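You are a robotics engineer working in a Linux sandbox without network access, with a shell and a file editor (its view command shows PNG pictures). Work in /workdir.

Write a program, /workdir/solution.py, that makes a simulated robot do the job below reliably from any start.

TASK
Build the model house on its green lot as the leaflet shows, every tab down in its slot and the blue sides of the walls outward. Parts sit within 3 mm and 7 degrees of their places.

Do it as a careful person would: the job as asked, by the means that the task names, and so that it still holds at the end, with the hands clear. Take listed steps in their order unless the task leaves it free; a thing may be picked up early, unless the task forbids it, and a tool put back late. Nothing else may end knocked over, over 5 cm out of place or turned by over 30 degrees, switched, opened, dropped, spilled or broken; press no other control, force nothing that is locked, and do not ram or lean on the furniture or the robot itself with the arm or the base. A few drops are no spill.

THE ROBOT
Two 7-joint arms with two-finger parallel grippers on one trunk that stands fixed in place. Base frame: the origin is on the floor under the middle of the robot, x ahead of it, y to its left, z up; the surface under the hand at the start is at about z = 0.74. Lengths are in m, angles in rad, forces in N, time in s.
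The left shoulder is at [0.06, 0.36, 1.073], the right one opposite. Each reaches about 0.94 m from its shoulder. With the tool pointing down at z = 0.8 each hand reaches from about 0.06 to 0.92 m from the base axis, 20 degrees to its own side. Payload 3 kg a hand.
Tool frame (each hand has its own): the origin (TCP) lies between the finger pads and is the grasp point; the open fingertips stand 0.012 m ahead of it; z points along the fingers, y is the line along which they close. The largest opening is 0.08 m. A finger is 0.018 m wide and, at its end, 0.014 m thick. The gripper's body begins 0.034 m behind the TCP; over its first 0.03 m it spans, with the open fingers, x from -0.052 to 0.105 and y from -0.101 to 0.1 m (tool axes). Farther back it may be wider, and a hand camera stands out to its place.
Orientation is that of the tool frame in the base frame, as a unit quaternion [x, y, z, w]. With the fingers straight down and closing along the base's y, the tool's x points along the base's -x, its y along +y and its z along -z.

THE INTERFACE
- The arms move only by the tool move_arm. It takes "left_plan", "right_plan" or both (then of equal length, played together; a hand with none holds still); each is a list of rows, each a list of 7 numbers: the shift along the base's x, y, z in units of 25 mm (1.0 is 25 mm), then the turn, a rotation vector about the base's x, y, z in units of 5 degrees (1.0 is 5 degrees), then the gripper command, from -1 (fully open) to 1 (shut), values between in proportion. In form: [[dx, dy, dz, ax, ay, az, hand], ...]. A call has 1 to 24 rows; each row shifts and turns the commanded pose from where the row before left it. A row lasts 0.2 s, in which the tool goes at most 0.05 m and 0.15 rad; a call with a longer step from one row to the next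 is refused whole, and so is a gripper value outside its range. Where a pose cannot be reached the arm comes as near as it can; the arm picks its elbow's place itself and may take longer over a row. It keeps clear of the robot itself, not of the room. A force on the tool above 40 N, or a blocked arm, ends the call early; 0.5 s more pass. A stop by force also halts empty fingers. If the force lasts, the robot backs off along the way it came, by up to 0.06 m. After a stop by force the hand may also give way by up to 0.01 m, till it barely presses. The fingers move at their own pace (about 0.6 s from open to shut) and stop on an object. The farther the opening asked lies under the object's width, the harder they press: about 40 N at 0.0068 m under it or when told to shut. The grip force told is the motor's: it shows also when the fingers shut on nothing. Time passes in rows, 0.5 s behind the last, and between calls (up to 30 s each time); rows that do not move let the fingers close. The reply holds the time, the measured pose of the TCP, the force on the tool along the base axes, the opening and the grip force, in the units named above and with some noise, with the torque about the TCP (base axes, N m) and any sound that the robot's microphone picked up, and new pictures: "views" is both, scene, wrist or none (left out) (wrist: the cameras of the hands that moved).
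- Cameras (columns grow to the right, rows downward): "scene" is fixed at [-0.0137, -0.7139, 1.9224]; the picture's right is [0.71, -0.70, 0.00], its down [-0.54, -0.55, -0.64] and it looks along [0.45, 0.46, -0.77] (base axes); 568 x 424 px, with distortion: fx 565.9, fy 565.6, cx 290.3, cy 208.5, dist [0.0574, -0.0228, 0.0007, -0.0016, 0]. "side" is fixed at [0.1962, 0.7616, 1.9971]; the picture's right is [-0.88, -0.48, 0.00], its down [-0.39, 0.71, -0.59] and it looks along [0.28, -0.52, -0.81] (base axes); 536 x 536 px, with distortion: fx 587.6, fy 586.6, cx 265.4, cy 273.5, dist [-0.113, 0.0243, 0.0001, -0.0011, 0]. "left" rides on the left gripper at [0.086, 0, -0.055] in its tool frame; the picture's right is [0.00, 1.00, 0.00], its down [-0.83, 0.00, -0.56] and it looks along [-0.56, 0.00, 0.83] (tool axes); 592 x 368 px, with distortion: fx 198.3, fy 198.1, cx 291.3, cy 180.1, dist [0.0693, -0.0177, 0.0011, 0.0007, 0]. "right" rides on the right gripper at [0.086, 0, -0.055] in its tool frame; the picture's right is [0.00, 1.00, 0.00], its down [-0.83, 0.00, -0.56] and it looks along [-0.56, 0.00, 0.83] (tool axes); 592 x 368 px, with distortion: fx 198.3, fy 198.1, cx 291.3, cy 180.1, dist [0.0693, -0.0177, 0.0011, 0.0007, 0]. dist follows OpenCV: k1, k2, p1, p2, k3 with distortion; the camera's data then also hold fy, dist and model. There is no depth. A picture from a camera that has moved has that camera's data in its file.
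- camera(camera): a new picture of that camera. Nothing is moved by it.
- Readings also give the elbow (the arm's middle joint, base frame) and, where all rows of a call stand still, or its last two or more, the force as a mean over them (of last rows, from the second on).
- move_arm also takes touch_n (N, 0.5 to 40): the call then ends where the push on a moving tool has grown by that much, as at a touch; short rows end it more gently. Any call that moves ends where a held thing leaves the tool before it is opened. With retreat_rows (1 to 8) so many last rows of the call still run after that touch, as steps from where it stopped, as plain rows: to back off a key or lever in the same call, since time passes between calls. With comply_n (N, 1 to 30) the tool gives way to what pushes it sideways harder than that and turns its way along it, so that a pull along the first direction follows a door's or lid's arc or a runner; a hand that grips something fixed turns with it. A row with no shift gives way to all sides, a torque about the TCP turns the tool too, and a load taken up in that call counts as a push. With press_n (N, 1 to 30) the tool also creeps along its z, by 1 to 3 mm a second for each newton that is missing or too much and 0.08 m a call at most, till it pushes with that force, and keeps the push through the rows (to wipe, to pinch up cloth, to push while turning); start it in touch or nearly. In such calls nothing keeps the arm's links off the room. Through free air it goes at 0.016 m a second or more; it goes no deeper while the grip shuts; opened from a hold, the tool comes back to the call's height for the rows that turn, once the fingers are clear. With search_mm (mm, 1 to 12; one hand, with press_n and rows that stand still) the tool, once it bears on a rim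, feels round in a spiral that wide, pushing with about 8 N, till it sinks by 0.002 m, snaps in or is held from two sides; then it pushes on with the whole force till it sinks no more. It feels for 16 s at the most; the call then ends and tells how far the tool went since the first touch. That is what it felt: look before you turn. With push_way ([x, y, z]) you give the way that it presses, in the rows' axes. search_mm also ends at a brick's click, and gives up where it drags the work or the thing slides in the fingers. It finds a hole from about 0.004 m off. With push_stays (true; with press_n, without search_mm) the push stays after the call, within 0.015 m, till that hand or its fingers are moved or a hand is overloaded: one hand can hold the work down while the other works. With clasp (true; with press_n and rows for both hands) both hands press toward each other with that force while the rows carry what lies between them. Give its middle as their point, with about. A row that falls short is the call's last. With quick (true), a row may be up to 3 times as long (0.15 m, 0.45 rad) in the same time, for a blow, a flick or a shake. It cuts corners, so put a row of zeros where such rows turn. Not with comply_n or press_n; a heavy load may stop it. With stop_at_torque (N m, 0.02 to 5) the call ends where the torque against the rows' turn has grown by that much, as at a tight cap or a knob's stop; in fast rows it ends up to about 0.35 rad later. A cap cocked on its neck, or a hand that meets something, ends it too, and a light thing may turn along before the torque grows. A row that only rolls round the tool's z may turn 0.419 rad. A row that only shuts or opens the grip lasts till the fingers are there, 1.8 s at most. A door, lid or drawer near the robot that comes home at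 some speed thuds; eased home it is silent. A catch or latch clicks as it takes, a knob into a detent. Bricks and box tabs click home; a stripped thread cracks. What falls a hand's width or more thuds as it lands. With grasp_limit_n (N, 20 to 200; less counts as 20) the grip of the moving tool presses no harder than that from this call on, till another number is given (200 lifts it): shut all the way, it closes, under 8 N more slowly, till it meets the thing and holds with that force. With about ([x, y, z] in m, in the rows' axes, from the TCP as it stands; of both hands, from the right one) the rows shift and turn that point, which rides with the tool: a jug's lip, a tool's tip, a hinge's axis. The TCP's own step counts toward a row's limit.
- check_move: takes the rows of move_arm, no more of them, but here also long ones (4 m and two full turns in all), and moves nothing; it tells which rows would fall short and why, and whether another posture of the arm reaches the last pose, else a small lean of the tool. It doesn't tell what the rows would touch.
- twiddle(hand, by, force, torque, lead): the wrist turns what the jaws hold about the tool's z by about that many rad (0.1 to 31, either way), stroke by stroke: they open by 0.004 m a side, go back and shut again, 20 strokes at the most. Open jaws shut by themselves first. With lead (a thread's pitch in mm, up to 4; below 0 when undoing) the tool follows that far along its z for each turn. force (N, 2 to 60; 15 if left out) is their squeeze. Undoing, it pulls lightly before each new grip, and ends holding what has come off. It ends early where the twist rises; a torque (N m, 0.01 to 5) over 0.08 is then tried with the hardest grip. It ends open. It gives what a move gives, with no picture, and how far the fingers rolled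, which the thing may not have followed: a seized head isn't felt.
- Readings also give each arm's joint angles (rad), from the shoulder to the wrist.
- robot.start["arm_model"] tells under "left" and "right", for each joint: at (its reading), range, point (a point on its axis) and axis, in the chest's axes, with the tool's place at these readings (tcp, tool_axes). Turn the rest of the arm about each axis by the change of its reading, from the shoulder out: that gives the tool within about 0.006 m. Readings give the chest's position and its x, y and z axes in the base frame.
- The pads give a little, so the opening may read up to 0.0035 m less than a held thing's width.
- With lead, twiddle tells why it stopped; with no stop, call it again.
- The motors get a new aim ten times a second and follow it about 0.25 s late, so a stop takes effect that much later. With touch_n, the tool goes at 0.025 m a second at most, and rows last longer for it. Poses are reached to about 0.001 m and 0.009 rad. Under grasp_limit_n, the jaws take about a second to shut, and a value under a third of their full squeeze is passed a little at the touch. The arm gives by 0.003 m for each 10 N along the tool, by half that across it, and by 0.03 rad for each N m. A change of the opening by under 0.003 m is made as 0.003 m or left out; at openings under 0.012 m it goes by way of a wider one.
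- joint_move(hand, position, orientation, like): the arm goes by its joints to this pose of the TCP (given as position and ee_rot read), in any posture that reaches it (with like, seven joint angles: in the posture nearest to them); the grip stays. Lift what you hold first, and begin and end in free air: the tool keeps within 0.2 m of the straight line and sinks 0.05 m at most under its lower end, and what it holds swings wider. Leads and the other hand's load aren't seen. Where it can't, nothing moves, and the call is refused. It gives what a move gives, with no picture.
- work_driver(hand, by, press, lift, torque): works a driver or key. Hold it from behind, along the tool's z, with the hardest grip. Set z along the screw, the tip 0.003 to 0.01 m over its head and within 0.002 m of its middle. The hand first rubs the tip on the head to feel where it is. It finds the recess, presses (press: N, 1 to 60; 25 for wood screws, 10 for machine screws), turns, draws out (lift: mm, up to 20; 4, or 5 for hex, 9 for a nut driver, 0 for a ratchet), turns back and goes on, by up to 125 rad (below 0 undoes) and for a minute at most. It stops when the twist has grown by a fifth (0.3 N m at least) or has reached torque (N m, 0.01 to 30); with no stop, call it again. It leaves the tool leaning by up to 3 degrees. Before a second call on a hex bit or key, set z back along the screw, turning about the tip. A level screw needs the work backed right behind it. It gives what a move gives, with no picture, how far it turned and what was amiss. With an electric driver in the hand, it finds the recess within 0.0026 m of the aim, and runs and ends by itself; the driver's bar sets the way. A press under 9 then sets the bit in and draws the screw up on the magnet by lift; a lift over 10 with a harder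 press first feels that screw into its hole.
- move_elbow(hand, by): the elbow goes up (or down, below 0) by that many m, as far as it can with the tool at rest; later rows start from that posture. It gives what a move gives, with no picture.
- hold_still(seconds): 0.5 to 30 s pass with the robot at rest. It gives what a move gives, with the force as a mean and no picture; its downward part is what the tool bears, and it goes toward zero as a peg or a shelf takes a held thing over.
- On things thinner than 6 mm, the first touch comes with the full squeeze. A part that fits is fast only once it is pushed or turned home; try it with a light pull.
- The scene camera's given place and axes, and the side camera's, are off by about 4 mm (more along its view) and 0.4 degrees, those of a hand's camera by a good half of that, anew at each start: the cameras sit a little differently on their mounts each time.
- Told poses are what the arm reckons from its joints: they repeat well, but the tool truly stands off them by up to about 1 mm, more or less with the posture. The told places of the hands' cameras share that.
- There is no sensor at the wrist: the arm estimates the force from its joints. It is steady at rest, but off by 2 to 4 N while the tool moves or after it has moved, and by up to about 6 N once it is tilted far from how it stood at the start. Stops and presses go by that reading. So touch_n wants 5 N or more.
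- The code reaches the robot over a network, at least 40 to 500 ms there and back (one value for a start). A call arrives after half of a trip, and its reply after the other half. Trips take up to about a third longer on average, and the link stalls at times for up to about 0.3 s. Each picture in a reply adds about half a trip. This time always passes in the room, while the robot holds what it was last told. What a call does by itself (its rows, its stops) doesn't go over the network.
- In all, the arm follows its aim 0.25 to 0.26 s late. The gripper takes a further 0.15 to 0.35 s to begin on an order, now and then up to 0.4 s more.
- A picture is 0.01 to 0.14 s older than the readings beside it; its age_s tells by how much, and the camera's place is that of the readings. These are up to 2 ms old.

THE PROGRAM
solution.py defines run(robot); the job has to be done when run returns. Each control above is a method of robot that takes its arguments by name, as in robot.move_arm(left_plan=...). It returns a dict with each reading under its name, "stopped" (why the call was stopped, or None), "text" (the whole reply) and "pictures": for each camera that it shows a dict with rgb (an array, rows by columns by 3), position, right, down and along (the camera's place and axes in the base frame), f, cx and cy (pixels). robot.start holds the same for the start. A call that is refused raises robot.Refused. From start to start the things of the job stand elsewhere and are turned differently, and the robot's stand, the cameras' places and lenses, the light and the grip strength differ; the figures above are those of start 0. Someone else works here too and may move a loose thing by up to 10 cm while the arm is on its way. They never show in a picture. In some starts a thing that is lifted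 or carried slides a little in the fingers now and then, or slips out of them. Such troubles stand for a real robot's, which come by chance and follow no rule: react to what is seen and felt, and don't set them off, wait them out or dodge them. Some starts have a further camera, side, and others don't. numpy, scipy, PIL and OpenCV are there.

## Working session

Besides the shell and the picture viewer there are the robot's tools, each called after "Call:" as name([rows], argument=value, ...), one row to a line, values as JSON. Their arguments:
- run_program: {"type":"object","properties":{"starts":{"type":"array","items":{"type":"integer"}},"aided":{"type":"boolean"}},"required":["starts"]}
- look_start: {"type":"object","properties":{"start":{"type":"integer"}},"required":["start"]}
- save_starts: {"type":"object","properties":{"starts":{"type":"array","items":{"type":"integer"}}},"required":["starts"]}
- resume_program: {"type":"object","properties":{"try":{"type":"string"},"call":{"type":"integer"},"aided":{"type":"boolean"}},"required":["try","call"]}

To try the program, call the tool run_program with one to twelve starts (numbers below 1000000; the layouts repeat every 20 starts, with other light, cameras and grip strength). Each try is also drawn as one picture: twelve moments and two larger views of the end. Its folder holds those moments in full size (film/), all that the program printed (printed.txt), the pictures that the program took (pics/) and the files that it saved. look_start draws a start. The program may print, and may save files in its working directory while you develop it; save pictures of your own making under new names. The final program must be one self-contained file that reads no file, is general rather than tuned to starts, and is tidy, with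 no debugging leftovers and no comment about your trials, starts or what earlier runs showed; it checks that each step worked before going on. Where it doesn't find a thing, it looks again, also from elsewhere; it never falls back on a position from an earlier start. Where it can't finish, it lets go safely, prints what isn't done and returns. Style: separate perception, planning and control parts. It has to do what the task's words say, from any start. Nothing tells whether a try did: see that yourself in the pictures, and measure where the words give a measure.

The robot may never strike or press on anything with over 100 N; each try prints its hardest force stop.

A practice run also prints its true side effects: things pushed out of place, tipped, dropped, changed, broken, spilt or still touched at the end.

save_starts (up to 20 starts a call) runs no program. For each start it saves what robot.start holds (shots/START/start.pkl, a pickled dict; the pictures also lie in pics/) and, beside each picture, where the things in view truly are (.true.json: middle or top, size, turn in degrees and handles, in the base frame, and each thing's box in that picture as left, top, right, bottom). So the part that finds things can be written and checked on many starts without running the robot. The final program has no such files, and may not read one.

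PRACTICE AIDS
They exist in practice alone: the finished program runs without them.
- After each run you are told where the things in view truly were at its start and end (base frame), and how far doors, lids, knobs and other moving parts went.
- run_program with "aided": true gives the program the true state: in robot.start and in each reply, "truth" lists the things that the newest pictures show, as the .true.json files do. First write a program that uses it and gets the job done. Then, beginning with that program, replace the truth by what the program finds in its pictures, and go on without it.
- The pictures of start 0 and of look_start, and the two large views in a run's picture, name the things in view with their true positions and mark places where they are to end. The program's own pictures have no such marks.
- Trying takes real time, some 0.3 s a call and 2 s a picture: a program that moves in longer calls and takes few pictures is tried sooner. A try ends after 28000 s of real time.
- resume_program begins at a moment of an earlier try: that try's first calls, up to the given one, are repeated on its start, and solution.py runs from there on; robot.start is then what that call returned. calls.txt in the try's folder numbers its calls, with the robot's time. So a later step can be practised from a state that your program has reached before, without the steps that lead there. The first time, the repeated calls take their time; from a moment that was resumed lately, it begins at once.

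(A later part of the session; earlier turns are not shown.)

View /workdir/runs/002_start1/pics/000_scene.png

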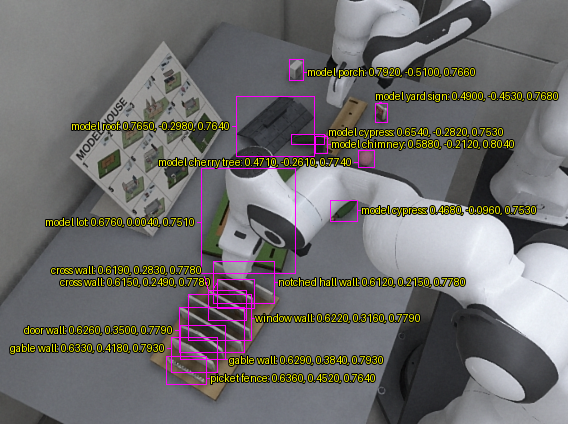

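```bash
cd /workdir; python3 - <<'E'
import json,glob,pickle
for s in range(20):
    d=pickle.load(open(f'shots/{s}/start.pkl','rb'))
    T={}
    for f in glob.glob(f'shots/{s}/pics/*.true.json'):
        for t in json.load(open(f))['things']:
            T[(t['name'],tuple(t['centre']))]=t
    print('--- start',s,list(d['pictures']),d['left_position'],d['right_position'], d['chest position'], {c:(p['rgb'].shape[:2],p['f']) for c,p in d['pictures'].items()})
    print('  '+' | '.join(f"{t['name'].replace('model ','')} {t['centre']} y{t['yaw']:.0f} t{t['tilt']}" for k,t in T.items() if t['name'] not in ('cross wall','gable wall','window wall')))
E
```

```text
--- start 0 ['scene', 'right', 'left', 'side'] [0.6058, 0.3065, 0.9984] [0.5093, -0.2522, 1.0601] [-0.0001, -0.0, 1.0729] {'scene': ((424, 568), 565.9), 'right': ((368, 592), 198.3), 'left': ((368, 592), 198.3), 'side': ((536, 536), 587.6)}
  lot [0.566, 0.073, 0.751] y12 t0 | notched hall wall [0.737, 0.303, 0.778] y21 t0 | door wall [0.687, 0.43, 0.779] y21 t0 | picket fence [0.65, 0.525, 0.764] y21 t0 | chimney [0.565, -0.16, 0.804] y-90 t0 | porch [0.75, -0.354, 0.766] y148 t0 | cypress [0.515, -0.456, 0.753] y-166 t90 | cypress [0.651, -0.486, 0.753] y153 t90 | cherry tree [0.412, -0.135, 0.774] y-26 t0 | yard sign [0.711, -0.412, 0.768] y180 t0 | roof [0.731, -0.217, 0.764] y6 t0
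--- start 1 ['scene', 'right', 'left', 'side'] [0.5531, 0.226, 1.0293] [0.5549, -0.2796, 0.9993] [0.0, -0.0002, 1.073] {'scene': ((424, 568), 548.4), 'right': ((368, 592), 198.3), 'left': ((368, 592), 198.3), 'side': ((536, 536), 471.9)}
  lot [0.676, 0.004, 0.751] y-81 t0 | notched hall wall [0.612, 0.215, 0.778] y-6 t0 | door wall [0.626, 0.35, 0.779] y-6 t0 | picket fence [0.636, 0.452, 0.764] y-6 t0 | chimney [0.588, -0.212, 0.804] y-94 t0 | porch [0.792, -0.51, 0.766] y-103 t0 | cypress [0.468, -0.096, 0.753] y-25 t90 | cypress [0.654, -0.282, 0.753] y121 t90 | cherry tree [0.471, -0.261, 0.774] y-151 t0 | yard sign [0.49, -0.453, 0.768] y-26 t0 | roof [0.765, -0.298, 0.764] y-106 t0
--- start 2 ['scene', 'right', 'left', 'side'] [0.4927, 0.2384, 1.0512] [0.5584, -0.2057, 1.0464] [-0.0001, -0.0001, 1.073] {'scene': ((424, 568), 363.0), 'right': ((368, 592), 198.3), 'left': ((368, 592), 198.3), 'side': ((536, 536), 629.9)}
  lot [0.674, 0.11, 0.751] y162 t0 | notched hall wall [0.687, 0.354, 0.778] y-8 t0 | door wall [0.706, 0.488, 0.779] y-8 t0 | picket fence [0.72, 0.589, 0.764] y-8 t0 | chimney [0.615, -0.11, 0.804] y-90 t0 | porch [0.538, -0.411, 0.766] y90 t0 | cypress [0.693, -0.156, 0.756] y-93 t77 | cypress [0.545, -0.308, 0.754] y-112 t98 | cherry tree [0.517, -0.18, 0.774] y148 t0 | yard sign [0.725, -0.385, 0.768] y56 t0 | roof [0.775, -0.215, 0.764] y-86 t0
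--- start 3 ['scene', 'right', 'left', 'side'] [0.5121, 0.2079, 0.9853] [0.5755, -0.2758, 0.9911] [-0.0, 0.0001, 1.0729] {'scene': ((424, 568), 417.3), 'right': ((368, 592), 198.3), 'left': ((368, 592), 198.3), 'side': ((536, 536), 648.1)}
  lot [0.558, 0.047, 0.751] y152 t0 | notched hall wall [0.72, 0.277, 0.778] y18 t0 | door wall [0.677, 0.406, 0.779] y18 t0 | picket fence [0.646, 0.503, 0.764] y18 t0 | chimney [0.665, -0.16, 0.804] y-90 t0 | porch [0.79, -0.086, 0.766] y-15 t0 | cypress [0.605, -0.343, 0.753] y28 t90 | cypress [0.585, -0.278, 0.753] y-100 t90 | cherry tree [0.549, -0.165, 0.774] y122 t0 | yard sign [0.789, -0.14, 0.768] y111 t0 | roof [0.837, -0.311, 0.764] y88 t0
--- start 4 ['scene', 'right', 'left', 'side'] [0.6189, 0.3089, 1.0052] [0.4985, -0.1922, 1.0287] [0.0, -0.0002, 1.0728] {'scene': ((424, 568), 446.9), 'right': ((368, 592), 198.3), 'left': ((368, 592), 198.3), 'side': ((536, 536), 480.7)}
  lot [0.622, 0.037, 0.751] y-176 t0 | notched hall wall [0.547, 0.268, 0.778] y8 t0 | door wall [0.528, 0.403, 0.779] y8 t0 | picket fence [0.513, 0.503, 0.764] y8 t0 | chimney [0.574, -0.145, 0.804] y-89 t0 | porch [0.757, -0.113, 0.766] y163 t0 | cypress [0.617, -0.508, 0.753] y136 t90 | cypress [0.479, -0.253, 0.753] y75 t90 | cherry tree [0.397, -0.487, 0.774] y61 t0 | yard sign [0.402, -0.372, 0.768] y39 t0 | roof [0.778, -0.3, 0.764] y76 t0
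--- start 5 ['scene', 'right', 'left', 'side'] [0.522, 0.248, 1.0426] [0.5755, -0.2338, 1.0229] [-0.0001, 0.0002, 1.0731] {'scene': ((424, 568), 568.4), 'right': ((368, 592), 198.3), 'left': ((368, 592), 198.3), 'side': ((536, 536), 414.7)}
  lot [0.683, 0.022, 0.751] y169 t0 | notched hall wall [0.771, 0.275, 0.778] y3 t0 | door wall [0.764, 0.41, 0.779] y3 t0 | picket fence [0.759, 0.512, 0.764] y3 t0 | chimney [0.639, -0.156, 0.804] y-86 t0 | porch [0.572, -0.348, 0.766] y-27 t0 | cypress [0.585, -0.431, 0.754] y-70 t98 | cypress [0.598, -0.284, 0.753] y-12 t90 | cherry tree [0.825, -0.455, 0.774] y72 t0 | yard sign [0.662, -0.5, 0.768] y58 t0 | roof [0.852, -0.28, 0.764] y-161 t0
--- start 6 ['scene', 'right', 'left', 'side'] [0.5807, 0.1049, 0.9995] [0.5387, -0.3638, 1.0828] [-0.0, -0.0, 1.0732] {'scene': ((424, 568), 450.3), 'right': ((368, 592), 198.3), 'left': ((368, 592), 198.3), 'side': ((536, 536), 470.8)}
  lot [0.69, -0.1, 0.751] y-90 t0 | notched hall wall [0.641, 0.108, 0.778] y-11 t0 | door wall [0.667, 0.241, 0.779] y-11 t0 | picket fence [0.687, 0.341, 0.764] y-11 t0 | chimney [0.615, -0.31, 0.804] y-90 t0 | porch [0.49, -0.487, 0.766] y144 t0 | cypress [0.849, -0.196, 0.753] y63 t90 | cypress [0.549, -0.323, 0.753] y0 t90 | cherry tree [0.514, -0.607, 0.774] y-94 t0 | yard sign [0.654, -0.45, 0.768] y90 t0 | roof [0.78, -0.432, 0.764] y-110 t0
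--- start 7 ['scene', 'right', 'left', 'side'] [0.5169, 0.2544, 1.0336] [0.6076, -0.2095, 0.9951] [-0.0, 0.0001, 1.073] {'scene': ((424, 568), 398.1), 'right': ((368, 592), 198.3), 'left': ((368, 592), 198.3), 'side': ((536, 536), 648.1)}
  lot [0.624, 0.122, 0.751] y-177 t0 | notched hall wall [0.605, 0.317, 0.778] y-18 t0 | door wall [0.647, 0.446, 0.779] y-18 t0 | picket fence [0.679, 0.543, 0.764] y-18 t0 | chimney [0.615, -0.11, 0.804] y-90 t0 | porch [0.585, -0.047, 0.766] y82 t0 | cypress [0.736, -0.376, 0.753] y-127 t90 | cypress [0.676, -0.061, 0.753] y157 t90 | cherry tree [0.65, -0.492, 0.774] y55 t0 | yard sign [0.515, -0.203, 0.768] y-157 t0 | roof [0.757, -0.215, 0.764] y-112 t0
--- start 8 ['scene', 'right', 'left', 'side'] [0.659, 0.179, 1.0276] [0.5187, -0.292, 1.0864] [-0.0001, -0.0001, 1.0731] {'scene': ((424, 568), 496.1), 'right': ((368, 592), 198.3), 'left': ((368, 592), 198.3), 'side': ((536, 536), 445.5)}
  lot [0.692, -0.042, 0.751] y-93 t0 | notched hall wall [0.691, 0.176, 0.778] y8 t0 | door wall [0.671, 0.311, 0.779] y8 t0 | picket fence [0.656, 0.412, 0.764] y8 t0 | chimney [0.686, -0.242, 0.804] y-90 t0 | porch [0.559, -0.27, 0.766] y-105 t0 | cypress [0.911, -0.27, 0.754] y106 t94 | cypress [0.541, -0.096, 0.753] y-128 t90 | cherry tree [0.539, -0.506, 0.774] y174 t0 | yard sign [0.529, -0.363, 0.768] y83 t0 | roof [0.818, -0.344, 0.764] y-85 t0
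--- start 9 ['scene', 'right', 'left', 'side'] [0.5829, 0.2474, 1.0392] [0.6044, -0.2991, 1.0182] [-0.0, 0.0, 1.0729] {'scene': ((424, 568), 568.4), 'right': ((368, 592), 198.3), 'left': ((368, 592), 198.3), 'side': ((536, 536), 610.5)}
  lot [0.656, -0.012, 0.751] y176 t0 | notched hall wall [0.826, 0.194, 0.778] y11 t0 | door wall [0.8, 0.328, 0.779] y11 t0 | picket fence [0.78, 0.428, 0.764] y11 t0 | chimney [0.675, -0.279, 0.804] y-91 t0 | porch [0.786, -0.287, 0.766] y-46 t0 | cypress [0.667, -0.592, 0.753] y-129 t90 | cypress [0.632, -0.232, 0.753] y-27 t90 | cherry tree [0.761, -0.218, 0.774] y17 t0 | yard sign [0.514, -0.527, 0.768] y-83 t0 | roof [0.863, -0.419, 0.764] y169 t0
--- start 10 ['scene', 'right', 'left', 'side'] [0.583, 0.2457, 1.0092] [0.5433, -0.2649, 1.003] [0.0001, 0.0002, 1.0732] {'scene': ((424, 568), 410.5), 'right': ((368, 592), 198.3), 'left': ((368, 592), 198.3), 'side': ((536, 536), 444.6)}
  lot [0.598, -0.028, 0.751] y1 t0 | notched hall wall [0.681, 0.178, 0.778] y20 t0 | door wall [0.634, 0.306, 0.779] y20 t0 | picket fence [0.598, 0.402, 0.764] y20 t0 | chimney [0.565, -0.21, 0.804] y-90 t0 | porch [0.402, -0.378, 0.766] y70 t0 | cypress [0.595, -0.525, 0.753] y166 t90 | cypress [0.501, -0.312, 0.756] y-97 t102 | cherry tree [0.427, -0.223, 0.774] y57 t0 | yard sign [0.446, -0.427, 0.768] y-179 t0 | roof [0.869, -0.373, 0.764] y-118 t0
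--- start 11 ['scene', 'right', 'left', 'side'] [0.4884, 0.2225, 1.0653] [0.5977, -0.2918, 1.0082] [0.0, -0.0002, 1.0729] {'scene': ((424, 568), 568.4), 'right': ((368, 592), 198.3), 'left': ((368, 592), 198.3), 'side': ((536, 536), 648.1)}
  lot [0.696, 0.084, 0.751] y10 t0 | notched hall wall [0.677, 0.264, 0.778] y9 t0 | door wall [0.656, 0.399, 0.779] y9 t0 | picket fence [0.641, 0.499, 0.764] y9 t0 | chimney [0.665, -0.16, 0.804] y-90 t0 | porch [0.518, -0.294, 0.766] y71 t0 | cypress [0.752, -0.109, 0.753] y90 t90 | cypress [0.663, -0.486, 0.753] y-6 t90 | cherry tree [0.665, -0.371, 0.782] y-90 t0 | yard sign [0.474, -0.071, 0.768] y-18 t0 | roof [0.818, -0.278, 0.764] y-63 t0
--- start 12 ['scene', 'right', 'left', 'side'] [0.6144, 0.2, 1.0806] [0.578, -0.266, 1.0806] [0.0001, 0.0002, 1.073] {'scene': ((424, 568), 468.5), 'right': ((368, 592), 198.3), 'left': ((368, 592), 198.3), 'side': ((536, 536), 477.7)}
  lot [0.713, 0.002, 0.751] y-87 t0 | notched hall wall [0.683, 0.241, 0.778] y29 t0 | door wall [0.618, 0.36, 0.779] y29 t0 | picket fence [0.569, 0.45, 0.764] y29 t0 | chimney [0.64, -0.227, 0.804] y-91 t0 | porch [0.543, -0.487, 0.766] y-6 t0 | cypress [0.527, -0.081, 0.753] y65 t90 | cypress [0.666, -0.545, 0.753] y-17 t90 | cherry tree [0.465, -0.274, 0.774] y132 t0 | yard sign [0.563, -0.554, 0.768] y-51 t0 | roof [0.884, -0.354, 0.764] y-104 t0
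--- start 13 ['scene', 'right', 'left', 'side'] [0.5148, 0.2034, 0.986] [0.6145, -0.2316, 1.0548] [-0.0, 0.0001, 1.073] {'scene': ((424, 568), 390.2), 'right': ((368, 592), 198.3), 'left': ((368, 592), 198.3), 'side': ((536, 536), 648.1)}
  lot [0.568, 0.058, 0.751] y178 t0 | notched hall wall [0.681, 0.296, 0.778] y2 t0 | door wall [0.676, 0.432, 0.779] y2 t0 | picket fence [0.673, 0.534, 0.764] y2 t0 | chimney [0.565, -0.16, 0.804] y-90 t0 | porch [0.799, -0.062, 0.766] y61 t0 | cypress [0.493, -0.228, 0.753] y-154 t90 | cypress [0.57, -0.502, 0.753] y152 t90 | cherry tree [0.436, -0.354, 0.774] y73 t0 | yard sign [0.637, -0.148, 0.768] y-18 t0 | roof [0.775, -0.378, 0.764] y23 t0
--- start 14 ['scene', 'right', 'left', 'side'] [0.544, 0.2169, 0.9996] [0.6086, -0.3142, 1.0895] [-0.0002, -0.0, 1.0729] {'scene': ((424, 568), 343.7), 'right': ((368, 592), 198.3), 'left': ((368, 592), 198.3), 'side': ((536, 536), 648.1)}
  lot [0.696, 0.054, 0.751] y-97 t0 | notched hall wall [0.749, 0.281, 0.778] y2 t0 | door wall [0.745, 0.417, 0.779] y2 t0 | picket fence [0.742, 0.519, 0.764] y2 t0 | chimney [0.68, -0.153, 0.804] y-89 t0 | porch [0.491, -0.128, 0.766] y97 t0 | cypress [0.602, -0.263, 0.753] y-117 t90 | cypress [0.629, -0.351, 0.753] y29 t90 | cherry tree [0.821, -0.412, 0.774] y168 t0 | yard sign [0.563, -0.412, 0.768] y116 t0 | roof [0.879, -0.284, 0.764] y-172 t0
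--- start 15 ['scene', 'right', 'left', 'side'] [0.6048, 0.113, 1.0571] [0.5785, -0.3517, 1.0519] [0.0001, -0.0, 1.0731] {'scene': ((424, 568), 568.4), 'right': ((368, 592), 198.3), 'left': ((368, 592), 198.3), 'side': ((536, 536), 491.2)}
  lot [0.589, -0.037, 0.751] y-17 t0 | notched hall wall [0.693, 0.186, 0.778] y0 t0 | door wall [0.692, 0.322, 0.779] y0 t0 | picket fence [0.692, 0.424, 0.764] y0 t0 | chimney [0.572, -0.288, 0.804] y-88 t0 | porch [0.506, -0.55, 0.76] y166 t50 | cypress [0.514, -0.587, 0.753] y-158 t90 | cypress [0.531, -0.479, 0.753] y-172 t90 | cherry tree [0.381, -0.306, 0.774] y-162 t0 | yard sign [0.645, -0.575, 0.745] y100 t95 | roof [0.81, -0.448, 0.764] y157 t0
--- start 16 ['scene', 'right', 'left', 'side'] [0.549, 0.2159, 1.0559] [0.5357, -0.2227, 1.046] [-0.0001, 0.0001, 1.0731] {'scene': ((424, 568), 568.4), 'right': ((368, 592), 198.3), 'left': ((368, 592), 198.3), 'side': ((536, 536), 648.1)}
  lot [0.713, 0.061, 0.751] y-179 t0 | notched hall wall [0.619, 0.237, 0.778] y21 t0 | door wall [0.57, 0.364, 0.779] y21 t0 | picket fence [0.533, 0.459, 0.764] y21 t0 | chimney [0.615, -0.21, 0.804] y-90 t0 | porch [0.49, -0.261, 0.766] y16 t0 | cypress [0.55, -0.182, 0.753] y113 t90 | cypress [0.653, -0.54, 0.753] y136 t90 | cherry tree [0.573, -0.55, 0.774] y-70 t0 | yard sign [0.755, -0.313, 0.768] y65 t0 | roof [0.769, -0.145, 0.764] y-178 t0
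--- start 17 ['scene', 'right', 'left', 'side'] [0.5707, 0.1833, 0.9839] [0.4972, -0.1981, 1.0319] [-0.0, 0.0001, 1.0731] {'scene': ((424, 568), 395.2), 'right': ((368, 592), 198.3), 'left': ((368, 592), 198.3), 'side': ((536, 536), 462.6)}
  lot [0.679, 0.013, 0.751] y174 t0 | notched hall wall [0.769, 0.234, 0.778] y-6 t0 | door wall [0.784, 0.369, 0.779] y-6 t0 | picket fence [0.796, 0.471, 0.764] y-6 t0 | chimney [0.665, -0.21, 0.804] y-90 t0 | porch [0.568, -0.167, 0.766] y-30 t0 | cypress [0.608, -0.532, 0.753] y95 t90 | cypress [0.566, -0.359, 0.753] y115 t90 | cherry tree [0.7, -0.585, 0.774] y158 t0 | yard sign [0.781, -0.408, 0.768] y-58 t0 | roof [0.847, -0.258, 0.764] y-78 t0
--- start 18 ['scene', 'right', 'left', 'side'] [0.5106, 0.1625, 1.0783] [0.506, -0.219, 1.0804] [0.0, 0.0002, 1.0729] {'scene': ((424, 568), 562.8), 'right': ((368, 592), 198.3), 'left': ((368, 592), 198.3), 'side': ((536, 536), 514.5)}
  lot [0.646, -0.003, 0.751] y-89 t0 | notched hall wall [0.624, 0.216, 0.778] y-11 t0 | door wall [0.649, 0.35, 0.779] y-11 t0 | picket fence [0.668, 0.45, 0.764] y-11 t0 | chimney [0.615, -0.21, 0.804] y-90 t0 | porch [0.677, -0.339, 0.766] y-89 t0 | cypress [0.523, -0.282, 0.753] y-126 t90 | cypress [0.428, -0.479, 0.753] y-4 t90 | cherry tree [0.416, -0.406, 0.774] y133 t0 | yard sign [0.869, -0.091, 0.768] y163 t0 | roof [0.837, -0.345, 0.764] y-121 t0
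--- start 19 ['scene', 'right', 'left', 'side'] [0.6093, 0.1528, 1.071] [0.5381, -0.3145, 1.0331] [-0.0001, -0.0, 1.0728] {'scene': ((424, 568), 446.6), 'right': ((368, 592), 198.3), 'left': ((368, 592), 198.3), 'side': ((536, 536), 541.1)}
  lot [0.623, -0.078, 0.751] y-166 t0 | notched hall wall [0.677, 0.142, 0.778] y7 t0 | door wall [0.661, 0.277, 0.779] y7 t0 | picket fence [0.648, 0.378, 0.764] y7 t0 | chimney [0.665, -0.31, 0.804] y-90 t0 | porch [0.522, -0.393, 0.766] y158 t0 | cypress [0.836, -0.187, 0.753] y-51 t90 | cypress [0.606, -0.558, 0.756] y-72 t102 | cherry tree [0.749, -0.502, 0.774] y179 t0 | yard sign [0.56, -0.463, 0.768] y-77 t0 | roof [0.888, -0.483, 0.764] y-105 t0
```

```bash
cd /workdir; mkdir -p v; python3 - <<'E'
import pickle,cv2,numpy as np
for cam in ['left','right']:
  for part in range(2):
    ims=[]
    for s in range(part*10,part*10+10):
        d=pickle.load(open(f'shots/{s}/start.pkl','rb'))
        im=cv2.resize(d['pictures'][cam]['rgb'][:,:,::-1],(592,368)).copy()
        cv2.putText(im,str(s),(5,25),0,0.8,(0,255,255),2)
        ims.append(im)
    ims+= [np.zeros_like(ims[0])]*2
    cv2.imwrite(f'v/m_{cam}{part}.png',np.vstack([np.hstack(ims[i*3:i*3+3]) for i in range(4)]))
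E
```

```text
(no output)
```

View /workdir/v/m_right0.png

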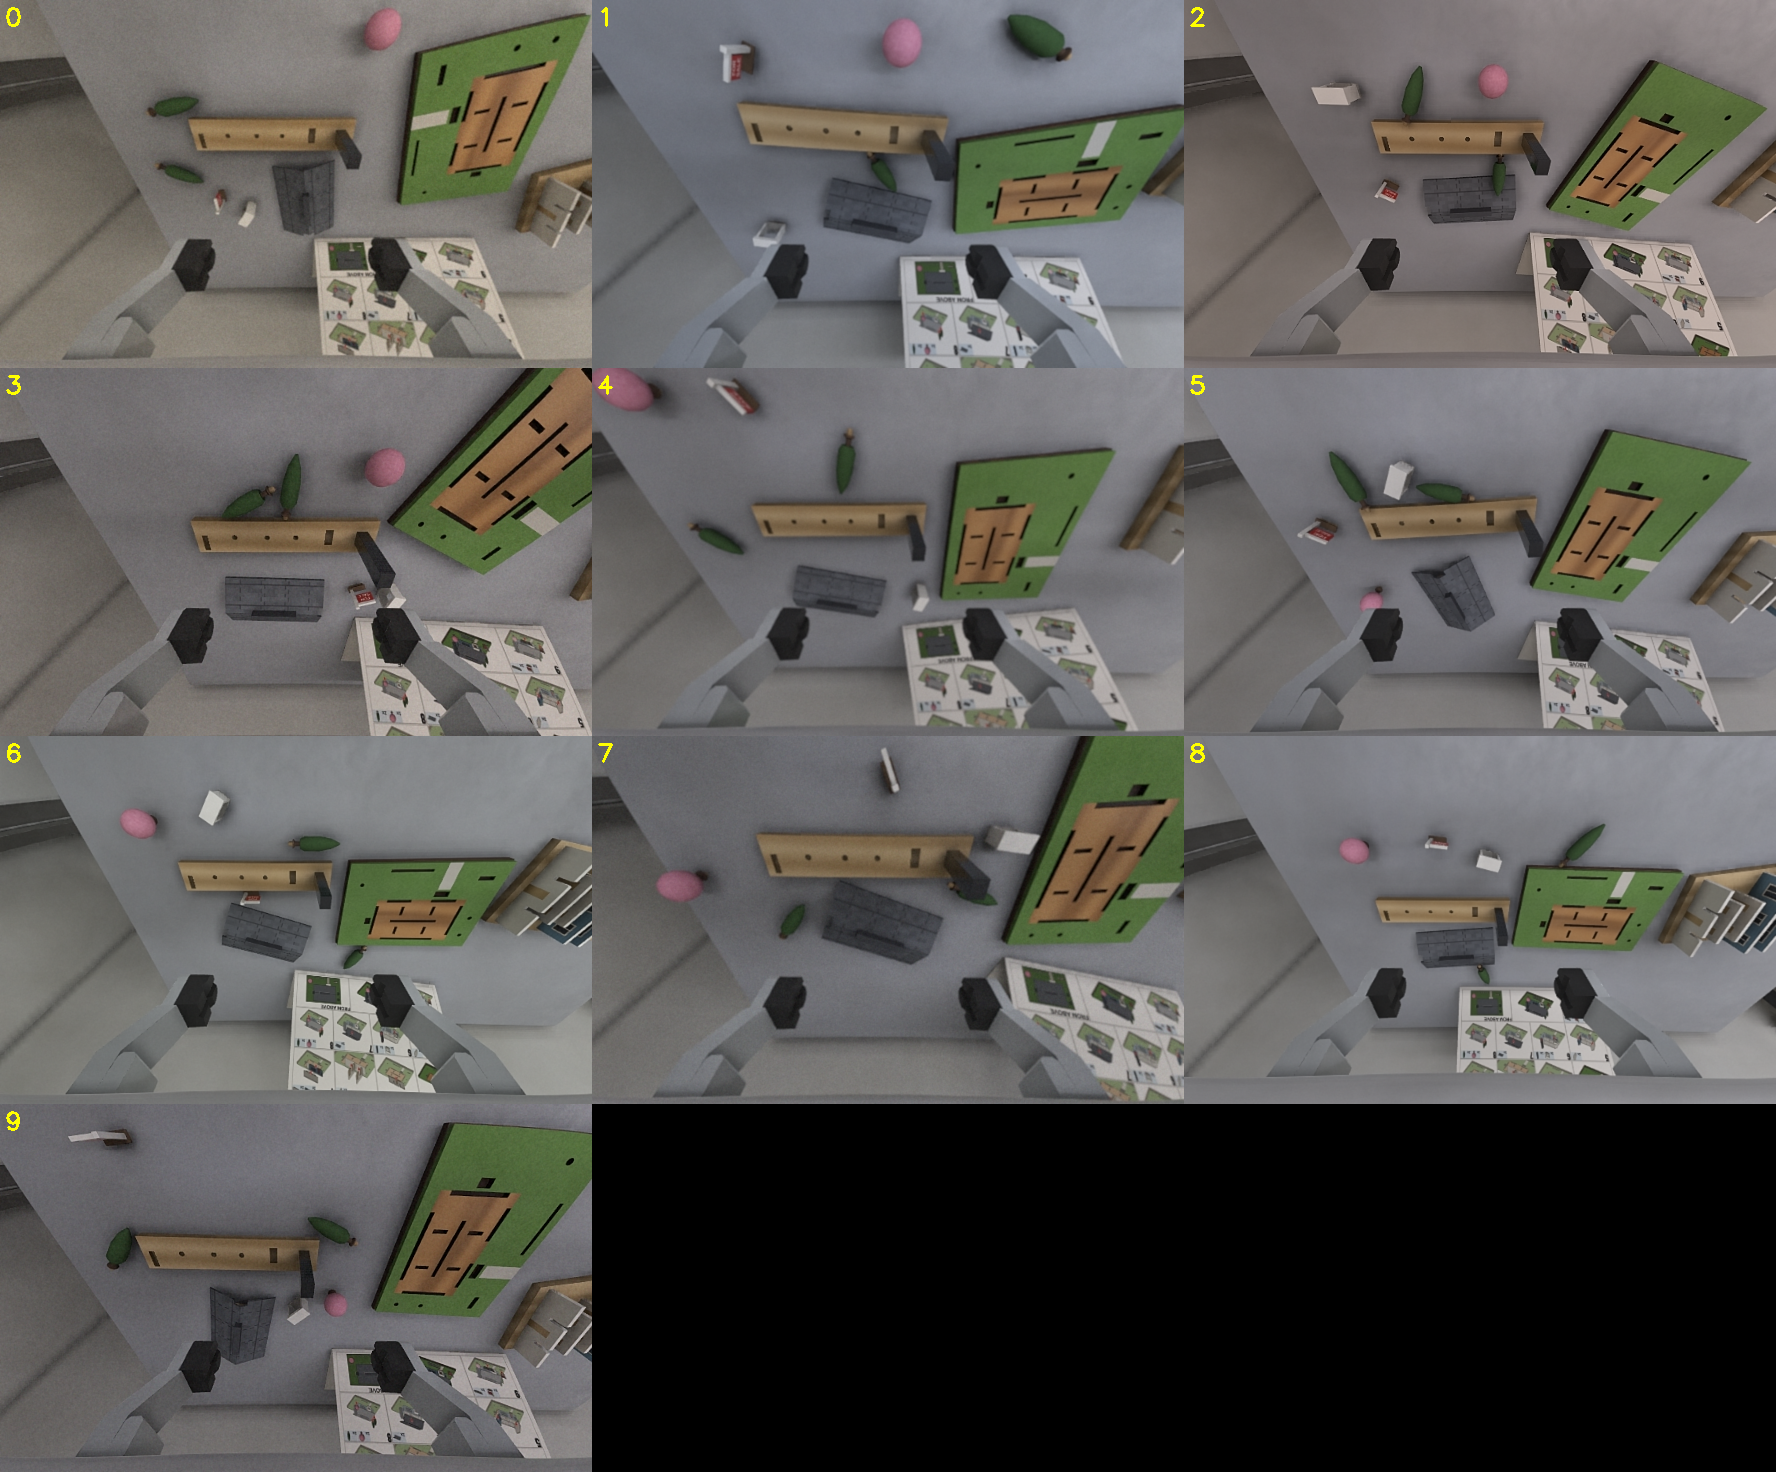

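View /workdir/v/m_left0.png

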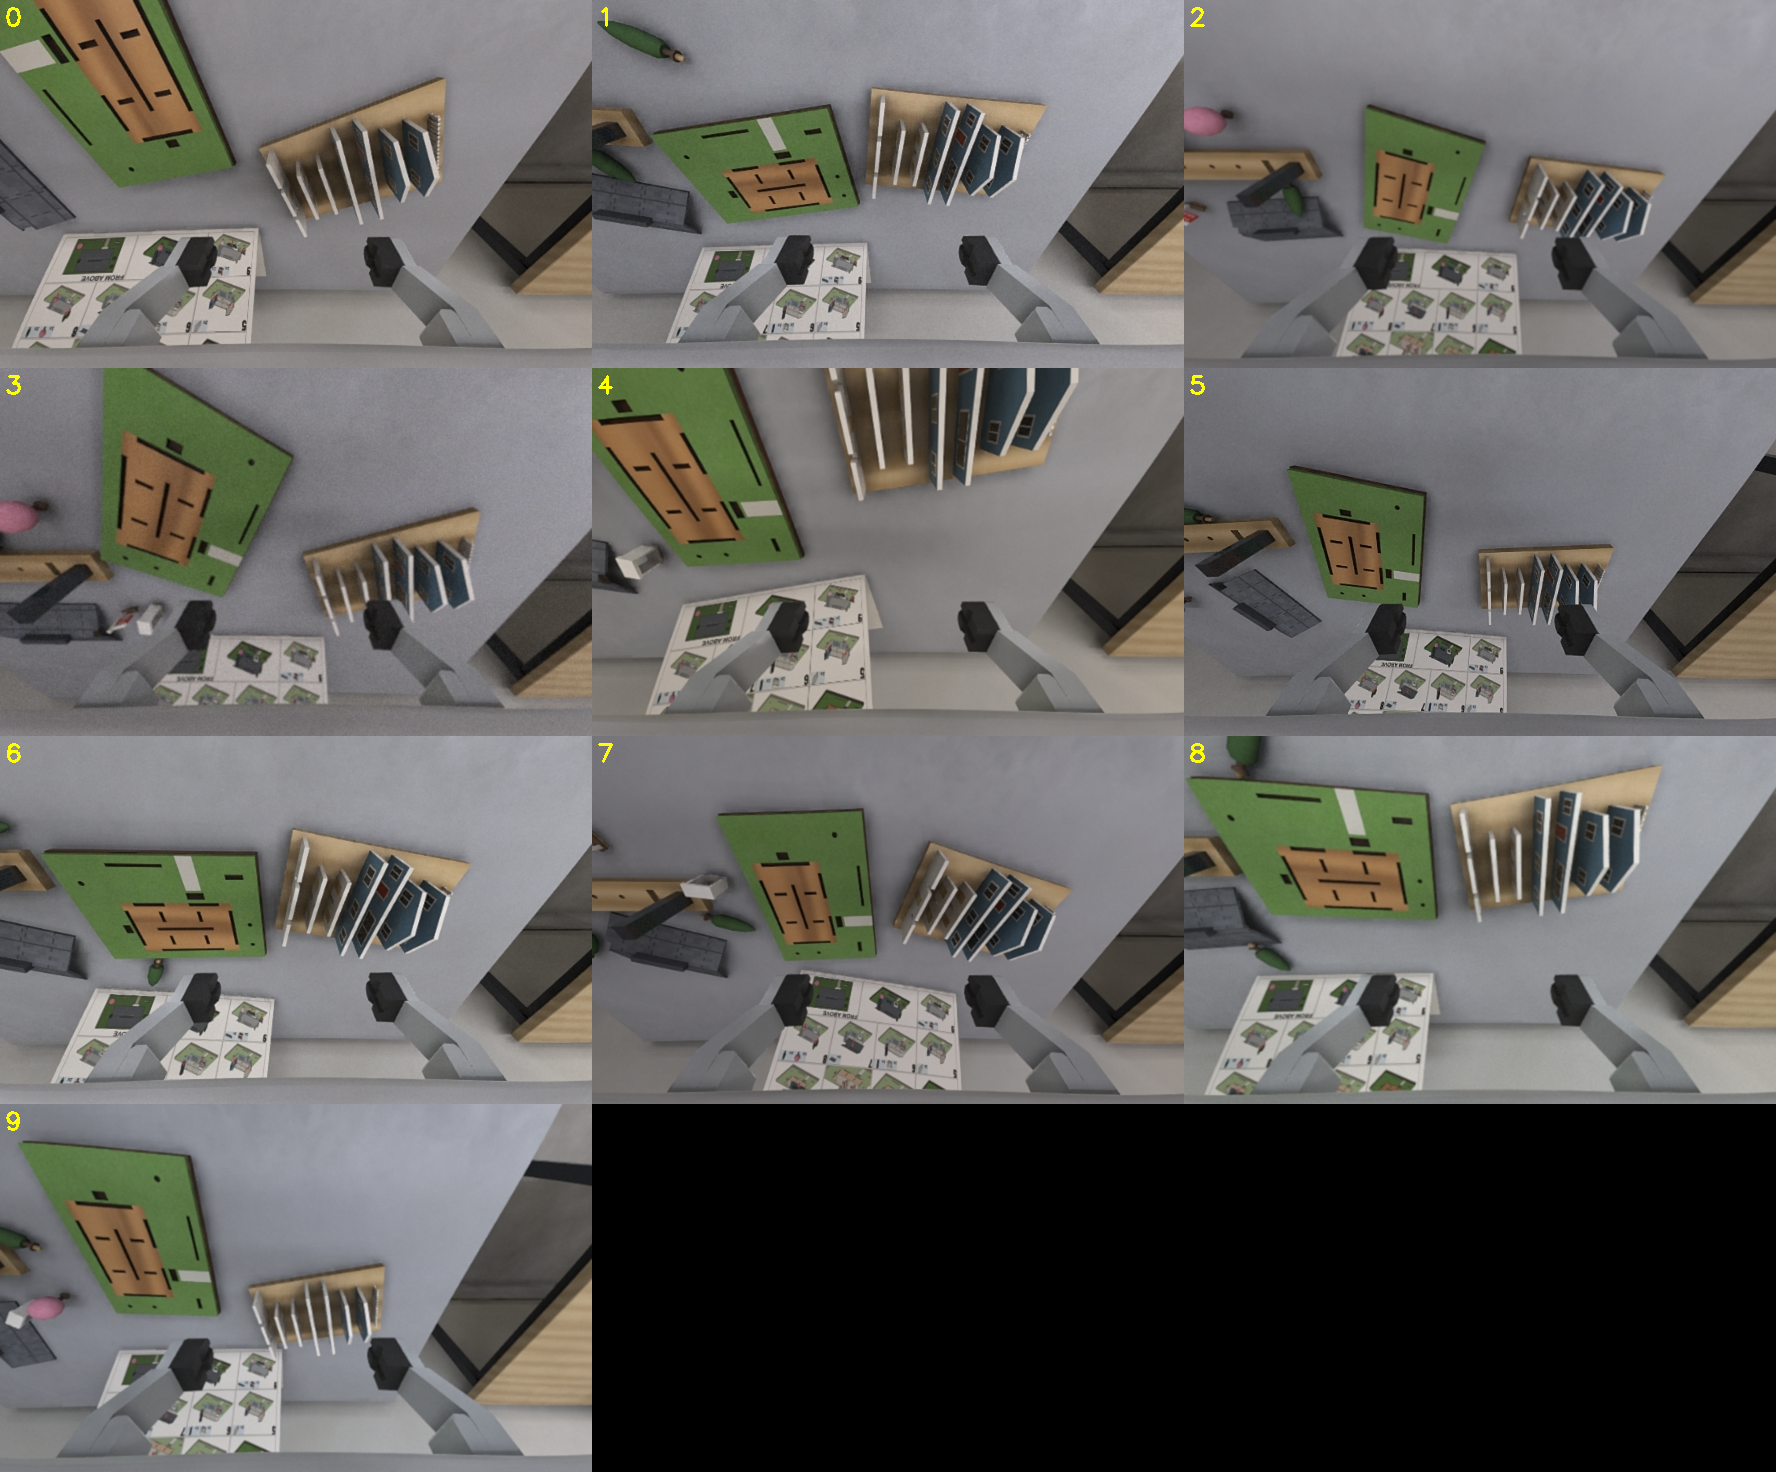

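```bash
cd /workdir; mkdir -p dev; cat > dev/base.py <<'E'
import numpy as np, cv2, pickle, time
from scipy.spatial.transform import Rotation as Rot

def Rz(a): return Rot.from_rotvec([0,0,a]).as_matrix()
def Ry(a): return Rot.from_rotvec([0,a,0]).as_matrix()
def Rx(a): return Rot.from_rotvec([a,0,0]).as_matrix()
DOWN=np.diag([-1.,1,-1])
CAM_POS=np.array([0.086,0,-0.055]); CAM_AX=np.array([[0,1,0],[-0.8263,0,-0.5631],[-0.5631,0,0.8263]]).T
class Arm:
    def __init__(s,robot,hand):
        s.r=robot; s.h=hand; s.last=robot.start; s.g=-1.0
    @property
    def p(s): return np.array(s.last[s.h+'_position'])
    @property
    def R(s): return Rot.from_quat(s.last[s.h+'_ee_rot']).as_matrix()
    def call(s,rows,**kw):
        s.last=s.r.move_arm(**{s.h+'_plan':[list(map(float,r)) for r in rows]},**kw); return s.last
    def go(s,p,R=None,g=None,step=0.04,rstep=0.14,**kw):
        if g is not None: s.g=g
        R=s.R if R is None else R
        d=np.array(p)-s.p; w=Rot.from_matrix(R@s.R.T).as_rotvec()
        n=int(max(1,np.ceil(np.linalg.norm(d)/step),np.ceil(np.linalg.norm(w)/rstep)))
        row=list(d/n/0.025)+list(w/n/np.radians(5))+[s.g]
        while n>0:
            k=min(n,24); r=s.call([row]*k,**kw); n-=k
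            if r['stopped']: print('stopped',r['stopped']); break
        return r
    def look(s,campos,yaw,pitch):
        R=Rz(np.radians(yaw))@Ry(-np.radians(pitch-34.27))@DOWN
        p=np.array(campos)-R@CAM_POS
        s.go(p,R)
        print('look',s.h,np.round(s.p-p,4),round(np.degrees(Rot.from_matrix(R@s.R.T).magnitude()),2), s.last[s.h+'_joint angles'])
        return s.r.camera(camera=s.h)
E
cat dev/base.py > solution.py; cat >> solution.py <<'E'
def run(robot):
    L=Arm(robot,'left'); R=Arm(robot,'right')
    r=R.go([0.45,-0.45,1.1]); print(r['text']); print(list(r))
    L.last=r
    r=L.look([0.75,0.05,1.08],0,65); print(r['text'])
    L.look([0.82,0.05,1.05],0,65)
    L.look([0.85,0.12,1.05],0,65)
    L.look([0.85,-0.02,1.05],0,65)
    L.look([0.82,0.12,0.95],0,65)
    L.look([0.82,-0.02,0.95],0,65)
    L.go([0.6,0.1,1.05],DOWN)
    L.look([0.56,0.07,1.0],0,0)
    L.look([0.48,0.07,0.95],0,34)
    print(robot.check_move(left_plan=[[20,0,0,0,0,0,-1]]))
E
```

```text
(no output)
```

Call:
run_program(starts=[0], aided=true)

```text
start 0: the program ran to its end; ended at 23 s after 19 calls; force stops 0; side effects: none; picture: runs/003_start0/film.png
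truly, at the start (base frame, m): model lot middle [0.566, 0.073, 0.751], turned 12.0 degrees; notched hall wall middle [0.737, 0.303, 0.778], turned 21.0 degrees; cross wall middle [0.724, 0.335, 0.778], turned 21.0 degrees; cross wall middle [0.712, 0.366, 0.778], turned 21.0 degrees; window wall middle [0.7, 0.398, 0.779], turned 21.0 degrees; door wall middle [0.687, 0.43, 0.779], turned 21.0 degrees; gable wall middle [0.675, 0.461, 0.793], turned 21.0 degrees; gable wall middle [0.663, 0.493, 0.793], turned 21.0 degrees; picket fence middle [0.65, 0.525, 0.764], turned 21.0 degrees; model chimney middle [0.565, -0.16, 0.804], turned -90.0 degrees; model porch middle [0.75, -0.354, 0.766], turned 148.0 degrees; model cypress middle [0.515, -0.456, 0.753], turned -166.0 degrees; model cypress middle [0.651, -0.486, 0.753], turned 153.0 degrees; model cherry tree middle [0.412, -0.135, 0.774], turned -26.0 degrees; model yard sign middle [0.711, -0.412, 0.768], turned 180.0 degrees; model roof middle [0.731, -0.217, 0.764], turned 6.0 degrees
truly, at the end (base frame, m): model lot middle [0.566, 0.073, 0.751], turned 12.0 degrees; notched hall wall middle [0.737, 0.303, 0.778], turned 21.0 degrees; cross wall middle [0.724, 0.335, 0.778], turned 21.0 degrees; cross wall middle [0.712, 0.366, 0.778], turned 21.0 degrees; window wall middle [0.7, 0.398, 0.779], turned 21.0 degrees; door wall middle [0.687, 0.43, 0.779], turned 21.0 degrees; gable wall middle [0.675, 0.461, 0.793], turned 21.0 degrees; gable wall middle [0.663, 0.493, 0.793], turned 21.0 degrees; picket fence middle [0.65, 0.525, 0.764], turned 21.0 degrees; model chimney middle [0.565, -0.16, 0.804], turned -90.0 degrees; model porch middle [0.75, -0.354, 0.766], turned 148.0 degrees; model cypress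 middle [0.515, -0.456, 0.753], turned -166.0 degrees; model cypress middle [0.651, -0.486, 0.753], turned 153.0 degrees; model cherry tree middle [0.412, -0.135, 0.774], turned -26.0 degrees; model yard sign middle [0.711, -0.412, 0.768], turned 180.0 degrees; model roof middle [0.731, -0.217, 0.764], turned 6.0 degrees
eaches the last pose from here)', 'left hand would fall short': 'row 1 (row 1: the arm is stretched; short by 0.254 m and 0.0 rad; no clear posture reaches the last pose from here)', 'truth': [{'name': 'model lot', 'centre': [0.566, 0.073, 0.751], 'size': [0.304, 0.214, 0.022], 'yaw': 12.0, 'tilt': 0, 'foot_top_z': [0.74, 0.761]}, {'name': 'notched hall wall', 'centre': [0.737, 0.303, 0.778], 'size': [0.167, 0.006, 0.06], 'yaw': 21.0, 'tilt': 0, 'foot_top_z': [0.748, 0.808]}, {'name': 'cross wall', 'centre': [0.724, 0.335, 0.778], 'size': [0.097, 0.006, 0.06], 'yaw': 21.0, 'tilt': 0, 'foot_top_z': [0.748, 0.808]}, {'name': 'cross wall', 'centre': [0.712, 0.366, 0.778], 'size': [0.097, 0.006, 0.06], 'yaw': 21.0, 'tilt': 0, 'foot_top_z': [0.748, 0.808]}, {'name': 'window wall', 'centre': [0.7, 0.398, 0.779], 'size': [0.167, 0.006, 0.063], 'yaw': 21.0, 'tilt': 0, 'foot_top_z': [0.748, 0.811]}, {'name': 'door wall', 'centre': [0.687, 0.43, 0.779], 'size': [0.167, 0.006, 0.063], 'yaw': 21.0, 'tilt': 0, 'foot_top_z': [0.748, 0.811]}, {'name': 'gable wall', 'centre': [0.675, 0.461, 0.793], 'size': [0.11, 0.006, 0.09], 'yaw': 21.0, 'tilt': 0, 'foot_top_z': [0.748, 0.838]}, {'name': 'gable wall', 'centre': [0.663, 0.493, 0.793], 'size': [0.11, 0.006, 0.09], 'yaw': 21.0, 'tilt': 0, 'foot_top_z': [0.748, 0.838]}, {'name': 'picket fence', 'centre': [0.65, 0.525, 0.764], 'size': [0.1, 0.005, 0.032], 'yaw': 21.0, 'tilt': 0, 'foot_top_z': [0.748, 0.78]}, {'name': 'model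 chimney', 'centre': [0.565, -0.16, 0.804], 'size': [0.018, 0.024, 0.112], 'yaw': -90.0, 'tilt': 0, 'foot_top_z': [0.748, 0.86]}, {'name': 'model porch', 'centre': [0.75, -0.354, 0.766], 'size': [0.042, 0.022, 0.053], 'yaw': 148.0, 'tilt': 0, 'foot_top_z': [0.74, 0.793]}, {'name': 'model cypress', 'centre': [0.515, -0.456, 0.753], 'size': [0.026, 0.026, 0.096], 'yaw': -166.0, 'tilt': 90, 'foot_top_z': [0.74, 0.766]}, {'name': 'model cypress', 'centre': [0.651, -0.486, 0.753], 'size': [0.026, 0.026, 0.096], 'yaw': 153.0, 'tilt': 90, 'foot_top_z': [0.74, 0.766]}, {'name': 'model cherry tree', 'centre': [0.412, -0.135, 0.774], 'size': [0.042, 0.042, 0.068], 'yaw': -26.0, 'tilt': 0, 'foot_top_z': [0.74, 0.808]}, {'name': 'model yard sign', 'centre': [0.711, -0.412, 0.768], 'size': [0.04, 0.014, 0.056], 'yaw': 180.0, 'tilt': 0, 'foot_top_z': [0.74, 0.796]}, {'name': 'model roof', 'centre': [0.731, -0.217, 0.764], 'size': [0.2, 0.134, 0.049], 'yaw': 6.0, 'tilt': 0, 'foot_top_z': [0.74, 0.789]}], 'pictures': {}}
```

```bash
cd /workdir/runs/003_start0; ls . pics film; cut -c1-600 printed.txt | head -70; cat calls.txt | cut -c1-200
```

```text
.:
calls.txt
film
film.png
pics
printed.txt
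solution.py

film:
00_0s.png
01_0s.png
02_6s.png
03_6s.png
04_6s.png
05_13s.png
06_13s.png
07_18s.png
08_18s.png
09_18s.png
10_23s.png
11_23s.png

pics:
000_left.json
000_left.png
000_right.json
000_right.png
000_scene.json
000_scene.png
000_side.json
000_side.png
004_left.json
004_left.png
006_left.json
006_left.png
008_left.json
008_left.png
010_left.json
010_left.png
013_left.json
013_left.png
015_left.json
015_left.png
019_left.json
019_left.png
021_left.json
021_left.png
t: 2.6
left_position: [0.6057, 0.3069, 0.9984]
left_ee_rot: [0.0, 1.0, 0.0, 0.0]
left_force: [0.3, 1.6, 1.0]
left_wrist_torque: [-0.13, 0.15, -0.05]
left_gripper_width: 0.0799
left_finger_force: 0.0
left_joint angles: [0.101, 0.086, -0.003, 2.161, 0.002, 0.895, 0.096]
left_elbow: [0.1679, 0.349, 1.3811]
right_position: [0.4509, -0.4494, 1.1003]
right_ee_rot: [0.0, 1.0, -0.001, 0.0]
right_force: [-1.3, 1.7, -2.5]
right_wrist_torque: [-0.17, -0.21, 0.14]
right_gripper_width: 0.0799
right_finger_force: 0.0
right_joint angles: [-0.068, -0.478, -0.14, 2.473, -0.072, 1.145, -0.162]
right_elbow: [-0.014, -0.366, 1.3908]
right joints allow a turn about the tool's z of: [3.316, -4.363]
chest position: [-0.0001, -0.0, 1.0729]
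chest axes: [[1.0, 0.0, 0.0], [0.0, 1.0, 0.0], [0.0, 0.0, 1.0]]
['stopped', 'text', 't', 'left_position', 'left_ee_rot', 'left_force', 'left_wrist_torque', 'left_gripper_width', 'left_finger_force', 'left_joint angles', 'left_elbow', 'right_position', 'right_ee_rot', 'right_force', 'right_wrist_torque', 'right_gripper_width', 'right_finger_force', 'right_joint angles', 'right_elbow', "right joints allow a turn about the tool's z of", 'chest position', 'chest axes', 'truth', 'pictures']
look left [0.0001 0.0003 0.0004] 0.33 [0.408, 0.796, -0.01, 1.031, -0.265, 0.836, 0.536]
taken
look left [-0.0332 -0.0003  0.014 ] 0.43 [0.391, 1.141, 0.005, 0.469, -0.236, 1.038, 0.456]
look left [-0.0616 -0.0675  0.013 ] 0.41 [0.386, 1.136, 0.01, 0.478, -0.239, 1.03, 0.452]
look left [-0.0616  0.0724  0.0129] 0.41 [0.386, 1.136, 0.01, 0.478, -0.239, 1.03, 0.452]
look left [-0.0005  0.0017 -0.0001] 0.26 [0.281, 1.194, 0.021, 0.663, -0.232, 0.778, 0.41]
look left [-1.200e-03  1.289e-01  1.000e-04] 0.16 [0.3, 1.325, 0.026, 0.422, -0.227, 0.89, 0.401]
look left [-0.0002  0.0004  0.0021] 0.33 [0.319, 0.73, 0.129, 1.395, 0.159, 1.571, 0.391]
look left [-0.0001  0.0005 -0.0008] 0.45 [0.452, 0.349, 0.07, 2.093, -0.038, 0.709, 0.55]
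{'stopped': None, 'text': 'left hand would fall short: row 1 (row 1: the arm is stretched; short by 0.254 m and 0.0 rad; no clear posture reaches the last pose from here)', 'left hand would fall short': 'row 1 (row 1: the arm is stretched; short by 0.254 m and 0.0 rad; no clear posture reaches the last pose from here)', 'truth': [{'name': 'model lot', 'centre': [0.566, 0.073, 0.751], 'size': [0.304, 0.214, 0.022], 'yaw': 12.0, 'tilt': 0, 'foot_top_z': [0.74, 0.761]}, {'name': 'notched hall wall', 'centre': [0.737, 0.303, 0.778], 'size': [0.167, 0.006, 0.06], 'yaw': 21.0, 'tilt': 0, 'foot_top_z
1 2.6 s move_arm
2 6.0 s move_arm
3 6.2 s camera
4 8.4 s move_arm
5 8.6 s camera
6 9.6 s move_arm
7 9.7 s camera
8 10.7 s move_arm
9 10.9 s camera
10 12.6 s move_arm
11 12.8 s camera
12 14.1 s move_arm
13 14.3 s camera
14 18.0 s move_arm
15 20.4 s move_arm
16 20.6 s camera
17 22.4 s move_arm
18 22.5 s camera
19 22.8 s check_move
```

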